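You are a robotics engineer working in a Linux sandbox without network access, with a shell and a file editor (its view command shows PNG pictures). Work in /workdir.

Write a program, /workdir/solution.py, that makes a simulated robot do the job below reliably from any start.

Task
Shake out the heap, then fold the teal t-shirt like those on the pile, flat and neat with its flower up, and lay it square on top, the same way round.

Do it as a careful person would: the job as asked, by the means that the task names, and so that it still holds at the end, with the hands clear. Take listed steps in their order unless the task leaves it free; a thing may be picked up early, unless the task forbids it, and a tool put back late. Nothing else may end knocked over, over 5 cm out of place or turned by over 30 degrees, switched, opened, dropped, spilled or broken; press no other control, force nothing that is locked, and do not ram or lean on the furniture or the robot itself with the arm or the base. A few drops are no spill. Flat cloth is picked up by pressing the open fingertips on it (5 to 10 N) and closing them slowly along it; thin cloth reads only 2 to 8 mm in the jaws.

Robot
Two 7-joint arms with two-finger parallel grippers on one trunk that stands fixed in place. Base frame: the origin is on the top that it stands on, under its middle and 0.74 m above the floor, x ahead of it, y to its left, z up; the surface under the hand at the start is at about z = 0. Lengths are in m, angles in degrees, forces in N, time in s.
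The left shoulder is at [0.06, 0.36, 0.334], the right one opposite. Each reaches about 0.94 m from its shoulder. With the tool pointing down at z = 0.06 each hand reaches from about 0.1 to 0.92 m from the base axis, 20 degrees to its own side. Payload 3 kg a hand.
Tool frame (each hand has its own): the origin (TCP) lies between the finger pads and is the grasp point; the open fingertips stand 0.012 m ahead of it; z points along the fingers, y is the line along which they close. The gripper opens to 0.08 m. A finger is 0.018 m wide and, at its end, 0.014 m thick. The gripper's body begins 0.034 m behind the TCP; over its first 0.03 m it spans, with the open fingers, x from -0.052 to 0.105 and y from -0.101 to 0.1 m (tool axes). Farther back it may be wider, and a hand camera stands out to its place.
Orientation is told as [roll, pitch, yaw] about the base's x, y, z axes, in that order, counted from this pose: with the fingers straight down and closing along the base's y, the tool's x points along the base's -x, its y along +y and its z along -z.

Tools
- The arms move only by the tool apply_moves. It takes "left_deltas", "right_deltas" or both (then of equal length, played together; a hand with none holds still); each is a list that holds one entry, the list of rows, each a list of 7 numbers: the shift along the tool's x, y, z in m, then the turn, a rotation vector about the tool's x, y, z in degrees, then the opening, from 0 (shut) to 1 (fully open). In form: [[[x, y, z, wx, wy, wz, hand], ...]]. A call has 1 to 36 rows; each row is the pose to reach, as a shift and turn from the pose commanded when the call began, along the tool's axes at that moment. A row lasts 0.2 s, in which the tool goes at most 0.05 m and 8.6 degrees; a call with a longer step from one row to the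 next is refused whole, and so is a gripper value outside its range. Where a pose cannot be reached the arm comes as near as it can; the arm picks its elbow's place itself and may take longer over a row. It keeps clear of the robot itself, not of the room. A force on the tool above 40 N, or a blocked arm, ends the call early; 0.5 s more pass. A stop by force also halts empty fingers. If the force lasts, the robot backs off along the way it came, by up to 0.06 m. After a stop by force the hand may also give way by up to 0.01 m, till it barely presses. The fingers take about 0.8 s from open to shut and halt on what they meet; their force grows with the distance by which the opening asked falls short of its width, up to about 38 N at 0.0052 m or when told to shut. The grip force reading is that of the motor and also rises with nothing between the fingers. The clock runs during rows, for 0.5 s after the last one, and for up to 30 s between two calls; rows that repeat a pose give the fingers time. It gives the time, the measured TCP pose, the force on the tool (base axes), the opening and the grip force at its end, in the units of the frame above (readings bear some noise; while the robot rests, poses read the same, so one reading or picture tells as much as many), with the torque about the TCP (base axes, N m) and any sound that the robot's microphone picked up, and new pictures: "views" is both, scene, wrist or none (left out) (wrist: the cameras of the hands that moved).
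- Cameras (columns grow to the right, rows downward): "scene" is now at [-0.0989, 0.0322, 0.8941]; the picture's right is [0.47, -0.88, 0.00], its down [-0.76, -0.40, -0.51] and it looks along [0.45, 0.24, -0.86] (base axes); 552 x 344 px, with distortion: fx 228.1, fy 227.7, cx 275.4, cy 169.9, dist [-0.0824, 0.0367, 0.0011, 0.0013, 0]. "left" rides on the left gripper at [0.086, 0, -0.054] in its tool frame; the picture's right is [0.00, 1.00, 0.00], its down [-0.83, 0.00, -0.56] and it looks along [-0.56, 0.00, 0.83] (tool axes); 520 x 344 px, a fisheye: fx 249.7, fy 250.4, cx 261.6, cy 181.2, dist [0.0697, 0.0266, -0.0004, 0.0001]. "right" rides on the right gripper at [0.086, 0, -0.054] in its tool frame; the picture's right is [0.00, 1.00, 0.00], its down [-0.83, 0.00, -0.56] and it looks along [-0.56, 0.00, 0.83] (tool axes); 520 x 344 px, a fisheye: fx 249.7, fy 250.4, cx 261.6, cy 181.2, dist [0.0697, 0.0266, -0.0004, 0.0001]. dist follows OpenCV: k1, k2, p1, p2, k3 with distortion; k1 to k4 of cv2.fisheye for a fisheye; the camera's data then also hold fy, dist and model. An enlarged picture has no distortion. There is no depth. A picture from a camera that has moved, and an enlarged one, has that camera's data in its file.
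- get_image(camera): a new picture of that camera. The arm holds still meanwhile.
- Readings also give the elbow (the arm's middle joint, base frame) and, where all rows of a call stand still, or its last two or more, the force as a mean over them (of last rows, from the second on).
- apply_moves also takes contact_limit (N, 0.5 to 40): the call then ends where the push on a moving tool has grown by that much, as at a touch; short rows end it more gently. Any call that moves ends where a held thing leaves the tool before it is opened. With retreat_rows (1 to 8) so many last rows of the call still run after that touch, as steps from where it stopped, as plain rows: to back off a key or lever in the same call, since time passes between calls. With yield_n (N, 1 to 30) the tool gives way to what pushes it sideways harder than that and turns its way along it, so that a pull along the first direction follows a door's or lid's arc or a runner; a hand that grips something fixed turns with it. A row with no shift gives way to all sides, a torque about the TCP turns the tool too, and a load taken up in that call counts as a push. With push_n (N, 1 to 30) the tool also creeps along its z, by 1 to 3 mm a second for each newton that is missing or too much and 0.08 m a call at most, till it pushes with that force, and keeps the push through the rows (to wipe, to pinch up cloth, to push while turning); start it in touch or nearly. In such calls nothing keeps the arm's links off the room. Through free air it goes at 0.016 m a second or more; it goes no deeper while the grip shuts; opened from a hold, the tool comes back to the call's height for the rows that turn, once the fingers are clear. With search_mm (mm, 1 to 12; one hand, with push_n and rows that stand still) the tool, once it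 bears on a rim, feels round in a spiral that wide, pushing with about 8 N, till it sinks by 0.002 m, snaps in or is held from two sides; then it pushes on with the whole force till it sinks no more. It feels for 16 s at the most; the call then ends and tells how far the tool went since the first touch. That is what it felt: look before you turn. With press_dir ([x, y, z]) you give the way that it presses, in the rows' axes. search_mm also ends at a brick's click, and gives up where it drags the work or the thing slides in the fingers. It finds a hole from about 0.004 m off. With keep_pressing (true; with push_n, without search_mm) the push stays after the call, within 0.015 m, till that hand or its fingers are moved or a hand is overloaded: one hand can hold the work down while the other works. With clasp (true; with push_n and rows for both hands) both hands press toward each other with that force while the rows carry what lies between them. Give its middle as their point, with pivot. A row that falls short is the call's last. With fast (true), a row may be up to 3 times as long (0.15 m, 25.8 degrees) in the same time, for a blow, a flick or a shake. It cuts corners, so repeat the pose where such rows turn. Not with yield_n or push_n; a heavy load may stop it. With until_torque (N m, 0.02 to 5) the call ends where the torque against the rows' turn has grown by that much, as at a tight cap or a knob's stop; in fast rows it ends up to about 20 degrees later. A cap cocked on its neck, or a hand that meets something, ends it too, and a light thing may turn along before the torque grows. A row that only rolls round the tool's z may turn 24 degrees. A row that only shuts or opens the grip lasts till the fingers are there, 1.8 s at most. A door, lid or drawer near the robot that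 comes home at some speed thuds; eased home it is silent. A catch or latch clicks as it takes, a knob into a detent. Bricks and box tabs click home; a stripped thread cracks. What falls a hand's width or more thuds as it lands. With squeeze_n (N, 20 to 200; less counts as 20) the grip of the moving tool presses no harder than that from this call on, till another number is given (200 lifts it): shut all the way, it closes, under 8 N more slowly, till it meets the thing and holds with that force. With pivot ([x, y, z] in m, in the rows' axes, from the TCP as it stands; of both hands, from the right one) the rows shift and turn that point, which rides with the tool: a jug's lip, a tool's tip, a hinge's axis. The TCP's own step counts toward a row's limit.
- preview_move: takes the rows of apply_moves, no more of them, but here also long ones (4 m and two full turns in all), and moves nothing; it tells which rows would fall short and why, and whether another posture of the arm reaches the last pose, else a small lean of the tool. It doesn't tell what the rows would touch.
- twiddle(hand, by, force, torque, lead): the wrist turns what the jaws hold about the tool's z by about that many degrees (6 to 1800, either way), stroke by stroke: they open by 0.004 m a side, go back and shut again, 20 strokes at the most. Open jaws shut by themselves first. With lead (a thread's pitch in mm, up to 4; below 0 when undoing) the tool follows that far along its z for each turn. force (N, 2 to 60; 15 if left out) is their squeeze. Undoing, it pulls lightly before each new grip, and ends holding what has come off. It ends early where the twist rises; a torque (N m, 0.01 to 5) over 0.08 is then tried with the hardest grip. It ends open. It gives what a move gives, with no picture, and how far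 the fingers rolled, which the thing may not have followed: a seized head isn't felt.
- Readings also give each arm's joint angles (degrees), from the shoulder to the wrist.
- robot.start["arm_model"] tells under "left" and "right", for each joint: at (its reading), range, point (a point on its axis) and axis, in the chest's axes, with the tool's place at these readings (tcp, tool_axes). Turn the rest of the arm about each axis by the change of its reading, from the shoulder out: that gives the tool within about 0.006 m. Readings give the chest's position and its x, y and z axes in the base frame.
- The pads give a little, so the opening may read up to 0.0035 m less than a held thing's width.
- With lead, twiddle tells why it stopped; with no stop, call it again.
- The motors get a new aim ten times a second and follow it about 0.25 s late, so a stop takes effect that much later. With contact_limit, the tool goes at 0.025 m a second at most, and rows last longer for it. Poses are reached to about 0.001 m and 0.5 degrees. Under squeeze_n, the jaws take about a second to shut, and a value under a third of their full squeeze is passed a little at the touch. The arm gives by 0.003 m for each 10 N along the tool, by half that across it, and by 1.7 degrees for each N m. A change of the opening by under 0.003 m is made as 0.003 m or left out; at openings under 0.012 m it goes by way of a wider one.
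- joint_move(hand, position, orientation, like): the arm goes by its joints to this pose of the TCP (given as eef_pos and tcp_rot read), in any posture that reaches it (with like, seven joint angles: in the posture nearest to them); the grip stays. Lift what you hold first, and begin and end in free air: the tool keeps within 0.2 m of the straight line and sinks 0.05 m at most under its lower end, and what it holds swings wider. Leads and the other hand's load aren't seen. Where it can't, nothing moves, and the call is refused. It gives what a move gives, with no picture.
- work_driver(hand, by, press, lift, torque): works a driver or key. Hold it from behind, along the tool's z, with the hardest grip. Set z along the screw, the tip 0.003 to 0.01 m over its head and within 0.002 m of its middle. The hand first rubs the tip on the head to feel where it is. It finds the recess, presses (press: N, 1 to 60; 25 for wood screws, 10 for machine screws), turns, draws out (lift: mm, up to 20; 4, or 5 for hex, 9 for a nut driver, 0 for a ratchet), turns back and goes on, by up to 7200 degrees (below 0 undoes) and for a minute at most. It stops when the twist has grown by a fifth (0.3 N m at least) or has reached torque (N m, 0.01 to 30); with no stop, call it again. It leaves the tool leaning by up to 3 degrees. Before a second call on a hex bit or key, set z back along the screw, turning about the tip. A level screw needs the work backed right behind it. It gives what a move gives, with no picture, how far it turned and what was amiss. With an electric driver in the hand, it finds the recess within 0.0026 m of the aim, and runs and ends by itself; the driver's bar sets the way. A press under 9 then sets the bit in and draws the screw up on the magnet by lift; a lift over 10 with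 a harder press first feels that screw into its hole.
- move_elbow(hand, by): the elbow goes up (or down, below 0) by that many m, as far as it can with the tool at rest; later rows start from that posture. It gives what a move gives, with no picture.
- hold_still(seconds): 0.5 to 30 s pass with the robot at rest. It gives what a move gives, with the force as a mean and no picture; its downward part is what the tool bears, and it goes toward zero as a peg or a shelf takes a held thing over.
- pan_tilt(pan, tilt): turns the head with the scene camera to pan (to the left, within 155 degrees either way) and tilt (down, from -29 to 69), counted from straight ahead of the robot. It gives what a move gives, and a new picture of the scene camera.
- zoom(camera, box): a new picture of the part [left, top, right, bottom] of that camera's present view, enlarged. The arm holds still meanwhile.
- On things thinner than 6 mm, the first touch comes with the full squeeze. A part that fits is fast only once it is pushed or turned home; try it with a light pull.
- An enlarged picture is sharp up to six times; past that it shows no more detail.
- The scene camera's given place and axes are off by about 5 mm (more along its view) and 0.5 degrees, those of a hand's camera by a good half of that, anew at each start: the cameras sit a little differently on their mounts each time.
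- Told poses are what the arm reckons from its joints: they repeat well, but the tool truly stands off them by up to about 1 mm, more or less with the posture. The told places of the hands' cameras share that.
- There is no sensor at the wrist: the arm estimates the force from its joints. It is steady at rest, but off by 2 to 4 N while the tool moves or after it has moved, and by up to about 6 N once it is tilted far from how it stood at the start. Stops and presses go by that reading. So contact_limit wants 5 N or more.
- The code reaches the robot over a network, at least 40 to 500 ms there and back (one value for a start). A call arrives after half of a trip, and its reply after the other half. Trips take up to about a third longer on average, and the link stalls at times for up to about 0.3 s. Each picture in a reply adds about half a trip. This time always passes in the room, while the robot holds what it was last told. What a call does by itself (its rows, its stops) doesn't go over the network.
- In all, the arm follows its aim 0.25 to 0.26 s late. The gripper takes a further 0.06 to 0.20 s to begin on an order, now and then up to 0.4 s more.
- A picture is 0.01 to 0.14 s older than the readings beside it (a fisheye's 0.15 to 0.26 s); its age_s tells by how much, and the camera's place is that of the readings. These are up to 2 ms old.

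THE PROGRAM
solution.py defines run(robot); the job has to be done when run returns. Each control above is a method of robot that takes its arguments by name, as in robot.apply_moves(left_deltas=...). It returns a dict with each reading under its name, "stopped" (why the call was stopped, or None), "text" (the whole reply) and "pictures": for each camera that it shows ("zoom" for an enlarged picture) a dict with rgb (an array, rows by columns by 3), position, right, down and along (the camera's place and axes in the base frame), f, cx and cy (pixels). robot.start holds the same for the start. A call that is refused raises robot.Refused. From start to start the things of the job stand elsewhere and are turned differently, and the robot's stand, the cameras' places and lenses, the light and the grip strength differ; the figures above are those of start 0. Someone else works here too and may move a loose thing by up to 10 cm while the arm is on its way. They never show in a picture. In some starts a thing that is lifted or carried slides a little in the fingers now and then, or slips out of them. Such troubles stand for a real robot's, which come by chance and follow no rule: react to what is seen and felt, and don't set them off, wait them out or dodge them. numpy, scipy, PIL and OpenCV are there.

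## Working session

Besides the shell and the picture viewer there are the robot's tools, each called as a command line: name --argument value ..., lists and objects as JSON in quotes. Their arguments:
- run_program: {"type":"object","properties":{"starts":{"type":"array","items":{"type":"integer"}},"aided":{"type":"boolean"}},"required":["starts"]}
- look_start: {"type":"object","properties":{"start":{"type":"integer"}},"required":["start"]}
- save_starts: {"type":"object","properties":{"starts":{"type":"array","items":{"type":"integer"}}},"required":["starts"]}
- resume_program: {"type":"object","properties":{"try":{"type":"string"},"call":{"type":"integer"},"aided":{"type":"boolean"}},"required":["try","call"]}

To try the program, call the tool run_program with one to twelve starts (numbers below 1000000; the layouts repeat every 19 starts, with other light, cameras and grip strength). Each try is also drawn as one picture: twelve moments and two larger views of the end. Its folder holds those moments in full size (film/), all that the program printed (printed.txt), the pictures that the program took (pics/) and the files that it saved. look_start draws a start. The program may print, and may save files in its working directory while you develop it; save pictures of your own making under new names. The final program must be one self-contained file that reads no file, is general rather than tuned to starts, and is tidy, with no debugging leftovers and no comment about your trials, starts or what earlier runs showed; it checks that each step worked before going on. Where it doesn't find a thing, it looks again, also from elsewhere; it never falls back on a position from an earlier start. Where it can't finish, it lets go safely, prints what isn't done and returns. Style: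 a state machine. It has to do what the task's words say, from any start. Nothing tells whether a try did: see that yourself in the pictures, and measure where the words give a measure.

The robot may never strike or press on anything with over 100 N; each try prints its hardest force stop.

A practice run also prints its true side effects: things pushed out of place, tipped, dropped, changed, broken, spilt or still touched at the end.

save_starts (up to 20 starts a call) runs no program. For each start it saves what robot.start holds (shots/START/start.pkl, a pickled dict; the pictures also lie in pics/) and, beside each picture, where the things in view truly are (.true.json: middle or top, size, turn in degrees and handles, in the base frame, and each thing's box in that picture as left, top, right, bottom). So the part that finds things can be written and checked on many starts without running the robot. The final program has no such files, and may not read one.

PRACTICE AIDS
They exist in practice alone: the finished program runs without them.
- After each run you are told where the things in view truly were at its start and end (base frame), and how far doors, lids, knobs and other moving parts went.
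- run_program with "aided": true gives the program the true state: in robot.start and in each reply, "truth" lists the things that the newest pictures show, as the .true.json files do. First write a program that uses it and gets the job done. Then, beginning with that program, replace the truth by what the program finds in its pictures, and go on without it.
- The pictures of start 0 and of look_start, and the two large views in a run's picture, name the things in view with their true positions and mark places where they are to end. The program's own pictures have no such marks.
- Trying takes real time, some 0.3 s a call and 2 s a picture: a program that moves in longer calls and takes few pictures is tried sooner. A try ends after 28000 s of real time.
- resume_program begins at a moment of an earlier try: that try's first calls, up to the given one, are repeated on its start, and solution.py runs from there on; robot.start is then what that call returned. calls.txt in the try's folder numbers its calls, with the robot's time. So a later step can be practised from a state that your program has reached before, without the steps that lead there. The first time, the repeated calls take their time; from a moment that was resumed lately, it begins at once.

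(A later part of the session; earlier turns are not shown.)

```bash
cd /workdir; ls; wc -l src/*.py; cat src/p1.py
```

```text
dev
log.txt
pics
runs
shots
solution.py
src
src_v1
src_v2
src_v3
src_v4
src_v5
src_v6
src_v7
src_v8
src_v9
start0
tools_summ.py
  447 src/p1.py
  330 src/p2.py
  864 src/p3.py
 1641 total
"""Shakes out a heaped t-shirt, folds it like those on the pile and lays it on top of them.

The heap is lifted and passed from hand to hand by its lowest tip until it hangs by two corners.
It is then spread by those, by its sleeves and by its hem, so that it lies flat and face down with
its collar toward the robot. Both sides are folded in, the collar end is folded over the hem, and
the packet is drawn onto the pile by a corner. Lengths are in m, angles in degrees.
"""

import itertools
import math
from dataclasses import dataclass

import cv2
import numpy as np
from scipy.spatial.distance import cdist
from scipy.spatial.transform import Rotation

HANDS = ("left", "right")
SIDE = {"left": 1.0, "right": -1.0}
OTHER = {"left": "right", "right": "left"}
AHEAD, ACROSS, UP = np.eye(3)
TOOL_DOWN = np.diag([-1.0, 1.0, -1.0])
JAW = 0.08
FINGERTIP = 0.012
HAND_CAMERA = np.array([0.086, 0.0, -0.054])


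class Trouble(Exception):
    """A step did not work out."""


# ---------------------------------------------------------------- geometry

def unit(v):
    v = np.asarray(v, float)
    return v / (np.linalg.norm(v) + 1e-12)


def heading(deg):
    return np.array([math.cos(math.radians(deg)), math.sin(math.radians(deg))])


def angle_of(v):
    return math.degrees(math.atan2(v[1], v[0]))


def wrap(deg):
    return (deg + 180.0) % 360.0 - 180.0


def left_of(v):
    return np.array([-v[1], v[0]])


def at(xy, z):
    return np.array([xy[0], xy[1], z], float)


def turn(axis, deg):
    return Rotation.from_rotvec(unit(axis) * math.radians(deg)).as_matrix()


def turned(v, deg):
    return v * math.cos(math.radians(deg)) + left_of(v) * math.sin(math.radians(deg))


def blend(a, b, share):
    return a @ Rotation.from_rotvec(share * Rotation.from_matrix(a.T @ b).as_rotvec()).as_matrix()


def down(yaw=0.0, tilt=0.0):
    """Fingers down, closing across the heading yaw; a tilt points them toward the camera's side."""
    return turn(UP, yaw) @ TOOL_DOWN @ turn(ACROSS, tilt)


def leaning(yaw, lean):
    """Fingers down, the wrist leaning over by the level vector lean."""
    return turn(at(left_of(lean), 0.0), np.linalg.norm(lean)) @ down(yaw)


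def level(azimuth, rise):
    """Fingers about level and side by side, the camera on top."""
    z = at(heading(azimuth) * math.cos(math.radians(rise)), math.sin(math.radians(rise)))
    y = unit(np.cross(z, UP))
    return np.column_stack([np.cross(y, z), y, z])


def yaw_of(axes):
    return wrap(angle_of(axes[:, 1]) - 90.0)


def tip_height(axes, opening=0.0):
    """How high the grasp point stands when the fingertips touch."""
    return -FINGERTIP * axes[2, 2] + 0.009 * abs(axes[2, 0]) + (0.01 + opening / 2) * abs(axes[2, 1])


@dataclass
class Frame:
    """A place and a direction on the table, with a length along it and a width across."""

    origin: np.ndarray
    along: np.ndarray
    length: float = 0.0
    width: float = 0.0

    def point(self, u, v=0.0):
        return self.origin + u * self.along + v * left_of(self.along)

    def middle(self):
        return self.point(self.length / 2)

    def moved(self, pivot, to, spin):
        """The rectangle once its point pivot has gone to a place and it has turned about that."""
        return Frame(to + turned(self.origin - pivot, spin), turned(self.along, spin), self.length, self.width)

    def local(self, points):
        d = np.asarray(points)[..., :2] - self.origin
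        return d @ self.along, d @ left_of(self.along)

    def corners(self, margin=0.0):
        half = self.width / 2 + margin
        ends = -margin, self.length + margin
        return np.array([self.point(ends[i], s * half) for i, s in ((0, 1), (0, -1), (1, -1), (1, 1))])

    def outside(self, points):
        """How far the points lie outside the rectangle."""
        u, v = self.local(points)
        return np.hypot(np.maximum(np.abs(u - self.length / 2) - self.length / 2, 0),
                        np.maximum(np.abs(v) - self.width / 2, 0))


# ---------------------------------------------------------------- cameras

def project(pic, points):
    d = np.asarray(points, float) - pic["position"]
    x, y, z = d @ pic["right"], d @ pic["down"], d @ pic["along"]
    k = pic.get("dist")
    if pic.get("model") == "fisheye":
        r = np.hypot(x, y) + 1e-12
        a = np.arctan2(r, z)
        a2 = np.minimum(a * a, 3.0)
        s = a * (1 + a2 * (k[0] + a2 * (k[1] + a2 * (k[2] + a2 * k[3])))) / r
        u, v = x * s, y * s
    else:
        z = np.maximum(z, 1e-3)
        u, v = x / z, y / z
        if k is not None:
            r2 = np.minimum(u * u + v * v, 2.5)
            s = 1 + r2 * (k[0] + r2 * (k[1] + r2 * k[4]))
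            u, v = (u * s + 2 * k[2] * u * v + k[3] * (r2 + 2 * u * u),
                    v * s + k[2] * (r2 + 2 * v * v) + 2 * k[3] * u * v)
    return np.stack([pic["f"] * u + pic["cx"], pic.get("fy", pic["f"]) * v + pic["cy"]], -1)


def rays(pic, pixels):
    pixels = np.asarray(pixels, float).reshape(-1, 1, 2)
    lens = np.array([[pic["f"], 0, pic["cx"]], [0, pic.get("fy", pic["f"]), pic["cy"]], [0, 0, 1.0]])
    k = None if pic.get("dist") is None else np.asarray(pic["dist"], float)
    undo = cv2.fisheye.undistortPoints if pic.get("model") == "fisheye" else cv2.undistortPoints
    n = undo(pixels, lens, k).reshape(-1, 2)
    d = n[:, :1] * pic["right"] + n[:, 1:] * pic["down"] + pic["along"]
    return d / np.linalg.norm(d, axis=1, keepdims=True)


def on_plane(pic, pixels, point, normal=UP):
    d = rays(pic, pixels)
    return pic["position"] + d * (((point - pic["position"]) @ normal) / (d @ normal))[:, None]


def crossing(origins, directions):
    """The point nearest to some rays, and by how much the worst of them misses it."""
    across = [np.eye(3) - np.outer(d, d) for d in directions]
    p = np.linalg.solve(sum(across) + 1e-9 * np.eye(3), sum(a @ o for a, o in zip(across, origins)))
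    return p, max(np.linalg.norm(a @ (p - o)) for a, o in zip(across, origins))


def sample(image, pixels):
    u, v = np.rint(pixels[..., 0]).astype(int), np.rint(pixels[..., 1]).astype(int)
    inside = (u >= 0) & (v >= 0) & (u < image.shape[1]) & (v < image.shape[0])
    return np.where(inside, image[v.clip(0, image.shape[0] - 1), u.clip(0, image.shape[1] - 1)], 0)


def disc(radius):
    return cv2.getStructuringElement(cv2.MORPH_ELLIPSE, (2 * radius + 1,) * 2)


def teal(rgb):
    r, g, b = cv2.split(cv2.GaussianBlur(rgb.astype(np.float32), (0, 0), 0.8))
    cyan = np.minimum(g, b)
    mask = (r < 0.72 * g - 2) & (r < 0.78 * b - 2) & (b < 1.5 * g) & (g < 1.5 * b)
    mask |= (cyan > 240) & (r < cyan - 30)
    return cv2.morphologyEx(mask.astype(np.uint8), cv2.MORPH_OPEN, np.ones((2, 2), np.uint8))


def outlines(mask):
    mask = cv2.morphologyEx(mask, cv2.MORPH_CLOSE, disc(2))
    found, _ = cv2.findContours(mask, cv2.RETR_EXTERNAL, cv2.CHAIN_APPROX_NONE)
    return sorted((c[:, 0] for c in found), key=lambda c: -cv2.contourArea(c))


def filled(outline, shape):
    return cv2.fillPoly(np.zeros(shape[:2], np.uint8), [outline], 1)


def printed(pic, outline):
    """The pixels inside an outline that are much redder than the cloth: the flower."""
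    inside = cv2.erode(filled(outline, pic["rgb"].shape), disc(3)) > 0
    red, green = (pic["rgb"][..., i].astype(np.float32) for i in (0, 1))
    if not inside.any():
        return np.zeros((0, 2))
    bright = red > max(1.7 * np.median(red[inside]), 0.6 * np.median(green[inside]))
    return np.argwhere(inside & bright & (red > 0.75 * green))[:, ::-1].astype(float)


# ---------------------------------------------------------------- the table and what lies on it

def table_edges(views):
    """The far and the left edge of the top, each None if unseen: the lines where its warm colour ends."""
    xs, ys = np.arange(0.2, 1.2, 0.005), np.arange(-0.35, 1.2, 0.005)
    grid = np.stack(np.meshgrid(xs, ys, [0.0], indexing="ij"), -1)[:, :, 0]
    middle = np.ix_(xs < 0.55, ys < 0.3)
    drops = np.zeros((2, len(xs), len(ys)))
    for pic in views:
        colour = np.log(cv2.GaussianBlur(pic["rgb"].astype(np.float32), (0, 0), 0.8) + 4)
        pixels = project(pic, grid)
        seen = sample(np.ones(colour.shape[:2]), pixels) > 0
        warmth = sample(colour[..., 0] + colour[..., 1] - 2 * colour[..., 2], pixels)
        if seen[middle].mean() < 0.3:
            continue
        wood = np.median(warmth[middle][seen[middle]])
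        for axis in (0, 1):
            before, after = (np.mean([np.roll(warmth, s * k, axis) for k in (1, 2, 3, 4)], 0) for s in (1, -1))
            valid = np.roll(seen, 4, axis) & np.roll(seen, -4, axis) & (before > wood - 0.25)
            drops[axis] = np.maximum(drops[axis], np.clip(before - after - 0.1, 0, 0.2) * valid)

    def strongest(drop, places):
        score = np.convolve(drop, [1, 2, 3, 2, 1], "same") * (places > 0.45) * (places < 1.15)
        return float(places[np.argmax(score)]) if score.max() > 0.18 else None

    far = strongest(drops[0][:, ys < 0.35].mean(1), xs)
    return far, far and strongest(drops[1][xs < far].mean(0), ys)


class Patch:
    """A piece of teal cloth that lies at about the height z, as one picture shows it."""

    def __init__(self, pic, outline, z):
        self.pic, self.outline, self.z = pic, outline, z
        self.edge = on_plane(pic, outline, z * UP)[:, :2]
        moments = cv2.moments(self.edge.astype(np.float32))
        self.area = moments["m00"]
        self.centre = np.array([moments["m10"], moments["m01"]]) / max(self.area, 1e-9)
        self.mask = filled(outline, pic["rgb"].shape)
        self.whole = bool((outline > 1).all() and (outline < np.array(self.mask.shape[::-1]) - 2).all())
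        self.flower_pixels = printed(pic, outline)
        self.flower_area = self.area * len(self.flower_pixels) / self.mask.sum()

    def flower(self):
        """The middle of the flower, if all of it shows."""
        if self.flower_area < 0.0008:
            return None
        return on_plane(self.pic, self.flower_pixels, self.z * UP)[:, :2].mean(0)

    def flowers(self):
        """For each flower that shows whole: its middle, the heading of one of its five petals, and how round it is."""
        points = on_plane(self.pic, self.flower_pixels, self.z * UP)[:, :2] if len(self.flower_pixels) else []
        found, share = [], self.flower_area / max(len(points), 1)
        while len(points) * share > 0.0006:
            middle = points[np.argmax((cdist(points[::5], points) < 0.045).sum(1)) * 5]
            for _ in range(4):
                near = np.linalg.norm(points - middle, axis=1) < 0.055
                middle = points[near].mean(0)
            offsets = (points[near] - middle) @ [1, 1j]
            petals = np.sum(np.abs(offsets) ** 3 * np.exp(5j * np.angle(offsets))) / np.sum(np.abs(offsets) ** 3)
            spin = np.angle(petals, deg=True) / 5
            sizes = np.bincount(np.rint((np.angle(offsets, deg=True) - spin) / 72).astype(int) % 5, minlength=5)
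            if near.sum() * share > 0.0006 and abs(petals) > 0.15 and sizes.min() > 0.55 * sizes.max():
                found.append((middle, spin, math.sqrt(np.divide(*np.linalg.eigvalsh(np.cov(points[near].T))))))
            points = points[~near]
        return found

    def covers(self, points):
        points = np.asarray(points)
        return sample(self.mask, project(self.pic, np.insert(points, 2, self.z, axis=-1))) > 0

    def inward(self, point, reach=0.05):
        """The direction from a point of the edge into the cloth."""
        grid = np.mgrid[-1:1.01:0.1, -1:1.01:0.1].reshape(2, -1).T * reach
        grid = grid[np.hypot(*grid.T) <= reach]
        inside = grid[self.covers(point + grid)]
        return unit(inside.mean(0) if len(inside) else self.centre - point)

    def thickest(self):
        """The point that lies farthest from the edge."""
        depth = cv2.distanceTransform(self.mask, cv2.DIST_L2, 3)
        return on_plane(self.pic, np.unravel_index(np.argmax(depth), depth.shape)[::-1], self.z * UP)[0, :2]

    def box(self, toward):
        """The smallest rectangle round the cloth, along the side nearest to the direction toward."""
        angle = cv2.minAreaRect(self.edge.astype(np.float32))[2]
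        return self.box_along(max((heading(angle + k) for k in (0, 90, 180, 270)), key=lambda d: d @ toward))

    def box_along(self, along):
        u, v = self.edge @ along, self.edge @ left_of(along)
        return Frame(u.min() * along + (v.min() + v.max()) / 2 * left_of(along), along, np.ptp(u), np.ptp(v))

    def sides(self, frame, u):
        """Where the cloth ends on the right and on the left at u along the frame."""
        us, vs = frame.local(self.edge)
        near = vs[np.abs(us - u) < 0.005]
        return (near.min(), near.max()) if len(near) else (0.0, 0.0)

    def end(self, frame, v):
        """Where the cloth begins along the frame at v across it."""
        us, vs = frame.local(self.edge)
        near = us[np.abs(vs - v) < 0.005]
        return near.min() if len(near) else np.nan

    def seam(self, frame):
        """How plainly a dark seam runs along the edge where the frame begins."""
        vs, us = np.arange(-0.1, 0.101, 0.02), np.arange(0.002, 0.027, 0.002)
        ends = np.polyfit(vs, [self.end(frame, v) for v in vs], 4)
        vs = np.arange(-0.1, 0.1, 0.004)
        points = frame.point((np.polyval(ends, vs)[:, None] + us)[..., None], vs[:, None, None])
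        pixels = project(self.pic, np.insert(points, 2, self.z, axis=-1)).astype(np.float32)
        green = cv2.remap(self.pic["rgb"][..., 1].astype(np.float32), pixels[..., 0], pixels[..., 1], cv2.INTER_LINEAR)
        cuts = np.log(green + 4).reshape(5, -1, len(us)).mean(1)
        return np.median((np.minimum(cuts[:, :-4], cuts[:, 4:]) - cuts[:, 2:-2]).max(1))


def patches(pic, z, bounds, skip=None):
    """The pieces of teal cloth within the bounds, the largest first; skip is a rectangle to leave out."""
    mask = teal(pic["rgb"])
    where = np.argwhere(mask)
    if len(where):
        place = on_plane(pic, where[:, ::-1], z * UP)
        wrong = (bounds.outside(place) > 0) | ((place - pic["position"]) @ pic["along"] < 0)
        if skip is not None:
            wrong |= skip.outside(place) < 0.02
        mask[tuple(where[wrong].T)] = 0
    found = [Patch(pic, c, z) for c in outlines(mask)[:5] if cv2.contourArea(c) > 20]
    return sorted((p for p in found if p.area > 0.001), key=lambda p: -p.area)


def flower_height(patch, pic, bounds):
    """How high a patch's flower lies, by a second picture from one side; 0 if that does not show it."""
    for other in patches(pic, patch.z, bounds):
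        if other.flowers() and np.linalg.norm(other.flower() - patch.flower()) < 0.05:
            origins = [p.pic["position"] for p in (patch, other)]
            point, miss = crossing(origins, [unit(at(p.flower(), p.z) - o) for p, o in zip((patch, other), origins)])
            if miss < 0.004:
                return point[2]
    return 0.0


def as_folded(patch):
    """The frame of a folded shirt from its fold to its collar, if the patch is one with its flower up."""
    flower = patch.flower()
    if flower is None or not patch.whole:
        return None
    box = patch.box(AHEAD[:2])
    box = patch.box(box.middle() - flower)
    square = patch.area > 0.84 * box.length * box.width
    sized = 0.17 < box.length < 0.28 and 0.13 < box.width < 0.24
    if not (square and sized and abs(box.local(flower)[1]) < 0.025):
        return None
    us, vs = np.linspace(0.02, box.length - 0.04, 12), np.linspace(-0.05, 0.05, 6)
    sides = np.polyfit(us, [np.mean(patch.sides(box, u)) for u in us], 1)[0]
    fold = np.polyfit(vs, [patch.end(box, v) for v in vs], 1)[0]
    return patch.box_along(unit(box.along + (0.7 * sides - 0.3 * fold) * left_of(box.along)))


def as_body(patch, toward, reach):
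    """The frame of a shirt from the middle of its hem, if it lies open for so far that way from the hem."""
    frame = Frame(patch.centre, unit(toward))
    steps = np.arange(0.05, reach, 0.01)
    slope = offset = 0.0
    for _ in range(4):
        frame = Frame(frame.point(0, offset), unit(frame.along + np.clip(slope, -0.3, 0.3) * left_of(frame.along)))
        hem = np.array([patch.end(frame, v) for v in np.arange(-0.1, 0.101, 0.02)])
        if np.isnan(hem).any():
            return None
        frame.origin = frame.point(np.median(hem))
        sides = np.array([patch.sides(frame, u) for u in steps])
        slope, offset = np.polyfit(steps, sides.mean(1), 1)
    widths = sides[:, 1] - sides[:, 0]
    frame.width, frame.length = np.median(widths), frame.local(patch.edge)[0].max()
    straight = np.abs(hem - np.polyval(np.polyfit(range(len(hem)), hem, 1), range(len(hem)))).max() < 0.015
    even = 0.25 < widths.min() and widths.max() < 0.36 and np.ptp(widths) < 0.06
    return frame if straight and even and np.ptp(hem) < 0.06 else None


def open_hem(patch):
    """The frame of a shirt from its hem, whichever way that lies, if it lies open."""
    frames = [frame for way in range(0, 360, 30) if (frame := as_body(patch, heading(way), 0.16))]
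    frame = max(frames, key=patch.seam, default=None)
    return frame if frame and patch.seam(frame) > 0.028 else None


# ---------------------------------------------------------------- hanging cloth

def hanging_outline(pic, grip):
    """The outline of the teal patch that lies most along the plumb line under the grip."""
    plumb = project(pic, grip - np.linspace(0.03, 0.4, 38)[:, None] * UP)
    best, most = None, 0
    for c in outlines(teal(pic["rgb"]))[:4]:
        if cv2.contourArea(c) > 400:
            score = sample(cv2.dilate(filled(c, pic["rgb"].shape), disc(12)), plumb).sum()
            if score > most:
                best, most = c, score
    return best


def low_tips(pic, outline, grip):
    """Rays to the downward tips of a hanging outline, the lowest first."""
    z = on_plane(pic, outline, grip, unit((grip - pic["position"]) * [1, 1, 0]))[:, 2]
    around = np.min([np.roll(z, k) for k in range(-18, 19)], axis=0)
    tips = [i for i in np.argsort(z) if z[i] <= around[i] and z[i] < z.min() + 0.06]
    return [rays(pic, outline[(np.abs(outline - outline[i]).max(1) < 12) & (z < z[i] + 0.002)].mean(0))[0]
            for i in tips[:4]]


def lowest_tip(scene, a, b, grip):
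    """The middle of the cloth just over the lowest tip that hangs from the grip, from two hand views."""
    edges = [hanging_outline(p, grip) for p in (scene, a, b)]
    if any(e is None for e in edges):
        return None
    masks = [filled(e, p["rgb"].shape) for e, p in zip(edges, (scene, a, b))]
    loose = cv2.dilate(masks[0], disc(10))
    found = []
    for i, ray_a in enumerate(low_tips(a, edges[1], grip)):
        for j, ray_b in enumerate(low_tips(b, edges[2], grip)):
            p, gap = crossing([a["position"], b["position"]], [ray_a, ray_b])
            off = np.linalg.norm((p - grip)[:2])
            unseen = 1 - sample(loose, project(scene, p))
            if gap < 0.012 and off < 0.16:
                found.append((p[2] + 4 * gap + 0.004 * (i + j) + max(0, off - 0.1) + 0.03 * unseen, p))
    if not found:
        return None
    tip = middle = min(found, key=lambda f: f[0])[1]
    grid = np.mgrid[-0.03:0.0301:0.002, -0.03:0.0301:0.002].reshape(2, -1).T
    grid = grid[np.hypot(*grid.T) < 0.03]
    for rise in (0.008, 0.015, 0.022):
        cut = np.column_stack([middle[:2] + grid * (0.4 + 25 * rise), np.full(len(grid), tip[2] + rise)])
        inside = (sample(masks[1], project(a, cut)) > 0) & (sample(masks[2], project(b, cut)) > 0)
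        middle = cut[inside].mean(0) if inside.any() else at(middle, tip[2] + rise)
    return middle
```

```bash
cd /workdir; cat src/p2.py
```

```text
# ---------------------------------------------------------------- the arms and the room

# Balls round an upright arm: link, then ahead of its base, toward the other arm, up, and radius.
HULL = np.array([
    (0, 0, 0, 0.05, 0.09), (0, 0, 0, 0.15, 0.07), (1, 0, 0, 0.24, 0.06), (1, 0, -0.07, 0.334, 0.062),
    (2, 0, 0.07, 0.334, 0.062), (2, 0, 0, 0.45, 0.06), (2, 0, 0, 0.52, 0.06), (3, 0, 0, 0.58, 0.058),
    (3, 0.082, 0.055, 0.65, 0.058), (4, 0.082, -0.055, 0.65, 0.058), (4, 0, 0, 0.73, 0.06),
    (5, 0, 0, 0.81, 0.058), (5, 0, 0.045, 0.86, 0.05), (5, 0, 0.08, 0.91, 0.035), (5, 0, 0.09, 0.97, 0.035),
    (5, 0, 0.075, 1.034, 0.052), (6, 0, 0, 1.034, 0.05), (6, -0.088, 0, 0.995, 0.05),
    (6, -0.088, 0, 1.05, 0.05), (7, -0.088, 0, 1.11, 0.047), (7, -0.088, 0.075, 1.175, 0.031),
    (7, -0.088, -0.075, 1.175, 0.031), (7, -0.088, 0.028, 1.173, 0.033), (7, -0.088, -0.028, 1.173, 0.033),
    (7, -0.002, 0, 1.18, 0.025), (7, 0.008, 0, 1.191, 0.009)]
    + [(7, -0.088 + x, y, 1.191, 0.009) for x in (-0.017, 0.017) for y in (-0.092, 0.092)]
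    + [(7, -0.12, y, 1.178, 0.02) for y in (-0.02, 0.02)])
LINK, RADIUS = HULL[:, 0].astype(int), HULL[:, 4]
TRUNK, WRIST = LINK <= 2, HULL[:, 3] > 0.95
FOOT = 0.075
MAST = np.array([(0.04, 0, 0.0, 0.045)] + [(-0.02 - 0.1 * z, 0, z, 0.035) for z in np.arange(0.05, 0.9, 0.08)])


def gap(a, radii_a, b, radii_b):
    """The least room between two sets of balls."""
    distance = np.linalg.norm(a[..., :, None, :] - b[..., None, :, :], axis=-1)
    return (distance - radii_a[:, None] - radii_b).min((-2, -1))


def crowding(room, plenty):
    """The cost of having less room than plenty; having none is out of the question."""
    return np.where(room < 0, math.inf, 600 * np.maximum(plenty - room, 0))


class Arm:
    """A kinematic model of one arm that works on many postures at once."""

    def __init__(self, start, hand):
        model = start["arm_model"][hand]
        chest, axes = np.array(start["chest position"]), np.array(start["chest axes"])
        self.zero = np.array(model["at"], float)
        self.low, self.high = np.array(model["range"], float).T
        self.points = chest + np.array(model["point"]) @ axes
        self.spins = np.array([unit(a) for a in np.array(model["axis"]) @ axes])
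        self.cross = [np.cross(np.eye(3), a) for a in self.spins]
        self.tcp, self.tool = chest + np.array(model["tcp"]) @ axes, (np.array(model["tool_axes"]) @ axes).T
        self.shoulder, self.side = self.points[0, :2], SIDE[hand]
        turns, shifts = self.links(np.zeros((1, 7)))
        upright = HULL[:, 1:4] * [1, -self.side, 1] + at(self.shoulder, 0.0)
        self.hull = np.einsum("bji,bj->bi", turns[0, LINK], upright - shifts[0, LINK])

    def links(self, q):
        angles = np.radians(q - self.zero)[..., None, None]
        turns, shifts = [np.tile(np.eye(3), (len(q), 1, 1))], [np.zeros((len(q), 3))]
        for i, k in enumerate(self.cross):
            pivot = turns[-1] @ self.points[i] + shifts[-1]
            turns.append(turns[-1] @ (np.eye(3) + np.sin(angles[:, i]) * k + (1 - np.cos(angles[:, i])) * (k @ k)))
            shifts.append(pivot - turns[-1] @ self.points[i])
        return np.stack(turns, 1), np.stack(shifts, 1)

    def tool_at(self, q):
        turns, shifts = self.links(q)
        return list(zip(turns[:, 7] @ self.tcp + shifts[:, 7], turns[:, 7] @ self.tool))

    def upright(self, place, axes):
        """The posture with the elbow on top that reaches a pose."""
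        azimuth = -self.side * angle_of(place[:2] - self.shoulder)
        return self.solve(np.array([[azimuth, -25.0, 0.0, 140.0, 0.0, 65.0, azimuth]]), place[None], axes[None], 20)[0][0]

    def balls(self, q):
        turns, shifts = self.links(q)
        return np.einsum("nbij,bj->nbi", turns[:, LINK], self.hull) + shifts[:, LINK]

    def solve(self, q, places, axes, rounds=5):
        """The postures nearest to q that reach the poses, and by how much they fall short."""
        for left in range(rounds, -1, -1):
            turns, shifts = self.links(q)
            tcp = turns[:, 7] @ self.tcp + shifts[:, 7]
            twist = Rotation.from_matrix(axes @ (turns[:, 7] @ self.tool).transpose(0, 2, 1)).as_rotvec()
            error = np.hstack([places - tcp, 0.3 * twist])
            if left == 0 or np.abs(error).max() < 0.001:
                return q, np.linalg.norm(error, axis=1)
            spins = np.einsum("nkij,kj->nki", turns[:, :7], self.spins)
            pivots = np.einsum("nkij,kj->nki", turns[:, :7], self.points) + shifts[:, :7]
            jacobian = np.concatenate([np.cross(spins, tcp[:, None] - pivots), 0.3 * spins], -1)
            for _ in range(2):
                square = jacobian.transpose(0, 2, 1) @ jacobian + 1e-4 * np.eye(6)
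                step = np.degrees(jacobian @ np.linalg.solve(square, error[..., None]))[..., 0]
                jacobian[((q <= self.low + 1) & (step < 0)) | ((q >= self.high - 1) & (step > 0))] = 0
            step *= np.minimum(1, 20 / (np.abs(step).max(1, keepdims=True) + 1e-9))
            q = np.clip(q + step, self.low + 1, self.high - 1)


@dataclass
class Room:
    """What the arms have to keep off: walls at the far and the left edge, a sill, the top, the pile.

    Until they are measured, the walls are taken to stand as near as the home poses allow.
    """

    far: float = 0.6
    left: float = 0.54
    pile: Frame = None
    pile_top: float = 0.0

    def bounds(self):
        return Frame(np.array([-0.12, self.left - 0.8]), AHEAD[:2], self.far + 0.12, 1.6)

    def to_walls(self, balls):
        x, y, z = np.moveaxis(balls, -1, 0)
        sill = np.hypot(np.maximum(self.far - 0.055 - x, 0), np.maximum(np.abs(z - 0.171) - 0.016, 0))
        return (np.minimum(np.minimum(self.far - x, self.left - y), sill) - RADIUS).min(-1)

    def to_ground(self, balls):
        room = balls[..., 2]
        if self.pile:
            room = np.minimum(room, np.hypot(self.pile.outside(balls), np.maximum(room - self.pile_top, 0)))
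        return (room - RADIUS)[..., ~TRUNK].min(-1)


class Rig:
    """The two arms: tracks their poses, vets ways for them and turns those into rows.

    A way is a list of (place, axes, opening) in the base frame, where None or a missing entry
    keeps the value before; the hands pass the points of their ways in step.
    """

    def __init__(self, robot):
        self.robot = robot
        self.now = robot.start
        self.room = Room()
        self.arms = {h: Arm(robot.start, h) for h in HANDS}
        self.pose = {h: self.measured(h) for h in HANDS}
        self.grip = {h: 1.0 if self.width(h) > 0.015 else 0.0 for h in HANDS}

    def measured(self, hand):
        rotation = Rotation.from_euler("xyz", self.now[hand + "_tcp_rot"], degrees=True).as_matrix()
        return np.array(self.now[hand + "_eef_pos"], float), rotation @ TOOL_DOWN

    def place(self, hand):
        return self.pose[hand][0].copy()

    def axes(self, hand):
        return self.pose[hand][1]

    def joints(self, hand):
        return np.array(self.now[hand + "_joint angles"], float)

    def width(self, hand):
        return self.now[hand + "_gripper_width"]

    def holds(self, hand):
        return self.grip[hand] == 0.0 and self.width(hand) > 0.0008

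    def call(self, tool, **options):
        try:
            reply = getattr(self.robot, tool)(**options)
        except self.robot.Refused as refusal:
            raise Trouble(f"{tool} was refused ({refusal})") from refusal
        if "left_eef_pos" in reply:
            self.now = reply
        return reply

    def picture(self, camera):
        return self.call("get_image", camera=camera)["pictures"][camera]

    def head_view(self, pan, tilt):
        return self.call("pan_tilt", pan=float(pan), tilt=float(tilt))["pictures"]["scene"]

    def close_view(self):
        return self.call("zoom", camera="scene", box=[76, 0, 476, 280])["pictures"]["zoom"]

    def knots(self, hand, way, count):
        knots = [(*self.pose[hand], self.grip[hand])]
        for point in list(way) + [()] * (count - len(way)):
            knots.append(tuple(o if n is None else n for o, n in zip(knots[-1], (*point, None, None, None))))
        return knots

    def rehearse(self, offers):
        """For each hand and each of its ways: the hull along it, the room that it has, and its strain."""
        count = max(len(way) for ways in offers.values() for way in ways)
        tracks, steps = {}, np.ones(count)
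        for hand in HANDS:
            knots = [self.knots(hand, way, count) for way in offers.get(hand, [[]])]
            places, axes = (np.array([[k[i] for k in way] for way in knots], float) for i in (0, 1))
            spins = Rotation.from_matrix((axes[:, :-1].swapaxes(2, 3) @ axes[:, 1:]).reshape(-1, 3, 3))
            spins = spins.as_rotvec().reshape(len(knots), count, 3)
            tracks[hand] = places, axes, spins
            steps = np.max([steps, np.linalg.norm(np.diff(places, axis=1), axis=2).max(0) / 0.06,
                            np.linalg.norm(spins, axis=2).max(0) / 0.35], 0)
        results = {}
        for hand, (places, axes, spins) in tracks.items():
            arm, q = self.arms[hand], np.tile(self.joints(hand), (len(places), 1))
            postures, misses = [q], []
            for i, n in enumerate(np.ceil(steps).astype(int)):
                for s in np.arange(1, n + 1) / n:
                    q, miss = arm.solve(q, (1 - s) * places[:, i] + s * places[:, i + 1],
                                        axes[:, i] @ Rotation.from_rotvec(s * spins[:, i]).as_matrix())
                    postures.append(q)
                    misses.append(miss)
            q = np.stack(postures, 1)
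            balls = arm.balls(q.reshape(-1, 7)).reshape(len(q), -1, len(HULL), 3)
            rooms = np.array([self.room.to_walls(balls) - 0.015,
                              gap(balls[:, :, WRIST], RADIUS[WRIST], balls[:, :, TRUNK], RADIUS[TRUNK]) - 0.02,
                              gap(balls[:, :, ~TRUNK], RADIUS[~TRUNK], MAST[:, :3], MAST[:, 3]) - 0.005,
                              3 * self.room.to_ground(balls) - 0.015])
            lacking = np.minimum(rooms[..., :1] - 0.002, 0)
            travel = np.minimum(q - arm.low, arm.high - q)[:, 1:].min((1, 2))
            whirl, wrist = np.abs(np.diff(q, axis=1)).max((1, 2)), q[:, 1:, 5].min(1)
            strain = (2 * np.maximum(12 - travel, 0) + 60 * (travel < 2) + np.maximum(whirl - 30, 0)
                      + 0.25 * np.maximum(15 - wrist, 0) ** 2 + crowding(0.05 - 15 * np.max(misses, 0), 0.02))
            results[hand] = balls, (rooms - lacking)[..., 1:].min((0, 2)), strain
        return results

    def choose(self, offers, most_strain=math.inf):
        """Of the (cost, way) offered for each hand, the cheapest ways that leave room; None if there are none."""
        results = self.rehearse({h: [way for _, way in o] for h, o in offers.items()})
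        picks, costs, hulls = [], [], []
        for hand, (balls, room, strain) in results.items():
            cost = np.zeros(1)
            if hand in offers:
                cost = np.array([c for c, _ in offers[hand]]) + strain + crowding(room, 0.02)
                cost[strain > most_strain] = math.inf
            picks.append([i for i in np.argsort(cost)[:120] if cost[i] < math.inf])
            costs.append(cost[picks[-1]])
            hulls.append(balls[picks[-1]])
        if not all(picks):
            return None
        left, right = hulls
        wanted = min(0.018, gap(left[0, 0], RADIUS, right[0, 0], RADIUS) - 0.004)
        costs, extra, seen = costs[0][:, None] + costs[1], 0.0, set()
        while (costs + extra).min() < math.inf:
            i, j = np.unravel_index(np.argmin(costs + extra), costs.shape)
            moment = 1 + np.argmin(gap(left[i, 1:], RADIUS, right[j, 1:], RADIUS))
            if moment in seen:
                return {h: offers[h][pick[k]][1] for h, pick, k in zip(HANDS, picks, (i, j)) if h in offers}
            seen.add(moment)
            rooms = np.array([gap(hull, RADIUS, right[:, moment], RADIUS) for hull in left[:, moment]])
            extra = np.maximum(extra, crowding(rooms - wanted, 0.037))
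        return None

    def safe(self, ways):
        results = self.rehearse({h: [way] for h, way in ways.items()})
        between = gap(results["left"][0][0], RADIUS, results["right"][0][0], RADIUS)
        return between.min() > min(0.01, between[0] - 0.006) and all(results[h][1][0] > -0.015 for h in ways)

    def rows(self, ways, speed, ease):
        """The poses along the ways, one for each row, with gentler ends for a greater ease."""
        count = max(len(way) for way in ways.values())
        knots = {h: self.knots(h, way, count) for h, way in ways.items()}
        spins = {h: [Rotation.from_matrix(a[1].T @ b[1]).as_rotvec() for a, b in zip(k, k[1:])] for h, k in knots.items()}
        times = np.cumsum([0.0] + [
            max(max(0.2, np.linalg.norm(np.subtract(k[i + 1][0], k[i][0])) / (0.2 * speed),
                    np.linalg.norm(spins[h][i]) / (0.2 * max(0.72, 2.9 * speed))) for h, k in knots.items())
            for i in range(count)])
        steps = math.ceil(times[-1])
        paths = {h: [] for h in ways}
        for t in np.cumsum(np.convolve(np.full(steps, times[-1] / steps), np.full(ease, 1 / ease))):
            i = min(int(np.searchsorted(times, t, "right")) - 1, count - 1)
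            s = min(1.0, (t - times[i]) / (times[i + 1] - times[i]))
            for h, k in knots.items():
                paths[h].append((np.add(k[i][0], s * np.subtract(k[i + 1][0], k[i][0])),
                                 k[i][1] @ Rotation.from_rotvec(s * spins[h][i]).as_matrix(), k[i + 1][2]))
        return paths

    def play(self, paths, **options):
        """Runs equally long lists of poses, one a row, and checks that the hands arrive with their loads."""
        loaded = [h for h, path in paths.items() if self.holds(h) and path[-1][2] == 0.0]
        pressed = "push_n" in options
        while all(paths.values()):
            rows = {}
            for hand, path in paths.items():
                p0, r0 = self.pose[hand]
                rows[hand + "_deltas"] = [[
                    [*map(float, r0.T @ (p - p0)), *map(float, Rotation.from_matrix(r0.T @ r).as_rotvec(degrees=True)),
                     float(opening)] for p, r, opening in path[:36]]]
            stopped = self.call("apply_moves", **rows, **options)["stopped"]
            off = np.array([[np.linalg.norm(self.measured(h)[0] - p) for p, _, _ in path[:36]] for h, path in paths.items()])
            last = off.shape[1] - 1 if pressed or off[:, -1].max() < 0.015 else int(np.argmin(off.sum(0)))
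            for (hand, path), miss in zip(paths.items(), off[:, last]):
                p, r, self.grip[hand] = path[last]
                self.pose[hand] = self.measured(hand) if stopped or pressed or miss > 0.008 else (p, r)
            if stopped:
                raise Trouble(f"a move was stopped ({stopped})")
            if off[:, last].max() > 0.03 and not pressed:
                raise Trouble("a hand did not get to its place")
            if not all(self.holds(h) for h in loaded):
                raise Trouble("the shirt slipped out of the fingers")
            paths = {h: path[last + 1:] for h, path in paths.items()}

    def move(self, ways, speed=0.245, ease=2, rest=0, **options):
        if not self.safe(ways):
            raise Trouble("there is no room for a move")
        if speed > 0.245:
            options["fast"] = True
        self.play({h: p + p[-1:] * rest for h, p in self.rows(ways, speed, ease).items()}, **options)

    def set_jaws(self, hands, opening):
        self.play({h: [(*self.pose[h], opening / JAW)] for h in hands})

    def clear_swing(self, hand, goal):
        """Whether an arm has room to go by its joints to a posture."""
        postures = np.linspace(self.joints(hand), goal, 16)
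        balls, other = self.arms[hand].balls(postures), self.arms[OTHER[hand]].balls(self.joints(OTHER[hand])[None])
        rooms = np.array([self.room.to_walls(balls) - 0.03, self.room.to_ground(balls) - 0.01,
                          gap(balls, RADIUS, other, RADIUS) - 0.025, [p[2] - 0.12 for p, _ in self.arms[hand].tool_at(postures)]])
        return bool((rooms > np.minimum(rooms[:, :1] - 0.002, 0)).all())

    def swing(self, hand, place, axes):
        """Brings an arm by its joints to the upright posture for a pose, if there is room; tells whether it is there."""
        goal = self.arms[hand].upright(place, axes)
        if np.abs(goal - self.joints(hand)).max() < 15 and np.linalg.norm(place - self.place(hand)) < 0.01:
            return True
        if not self.clear_swing(hand, goal):
            return False
        angles = Rotation.from_matrix(axes @ TOOL_DOWN).as_euler("xyz", degrees=True)
        reply = self.call("joint_move", hand=hand, position=place.tolist(), orientation=angles.tolist(), like=goal.tolist())
        self.pose[hand] = self.measured(hand)
        if reply["stopped"]:
            raise Trouble(f"a swing was stopped ({reply['stopped']})")
        return True

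    def raise_elbows(self, hands, beyond=12):
        """Brings wandered elbows back to the top with the tools at rest; tells whether any was moved."""
        raised = False
        for hand in hands:
            goal = self.arms[hand].upright(*self.pose[hand])
            if np.abs(goal - self.joints(hand)).max() > beyond and self.clear_swing(hand, goal):
                self.call("move_elbow", hand=hand, by=0.3)
                raised = True
        return raised
```

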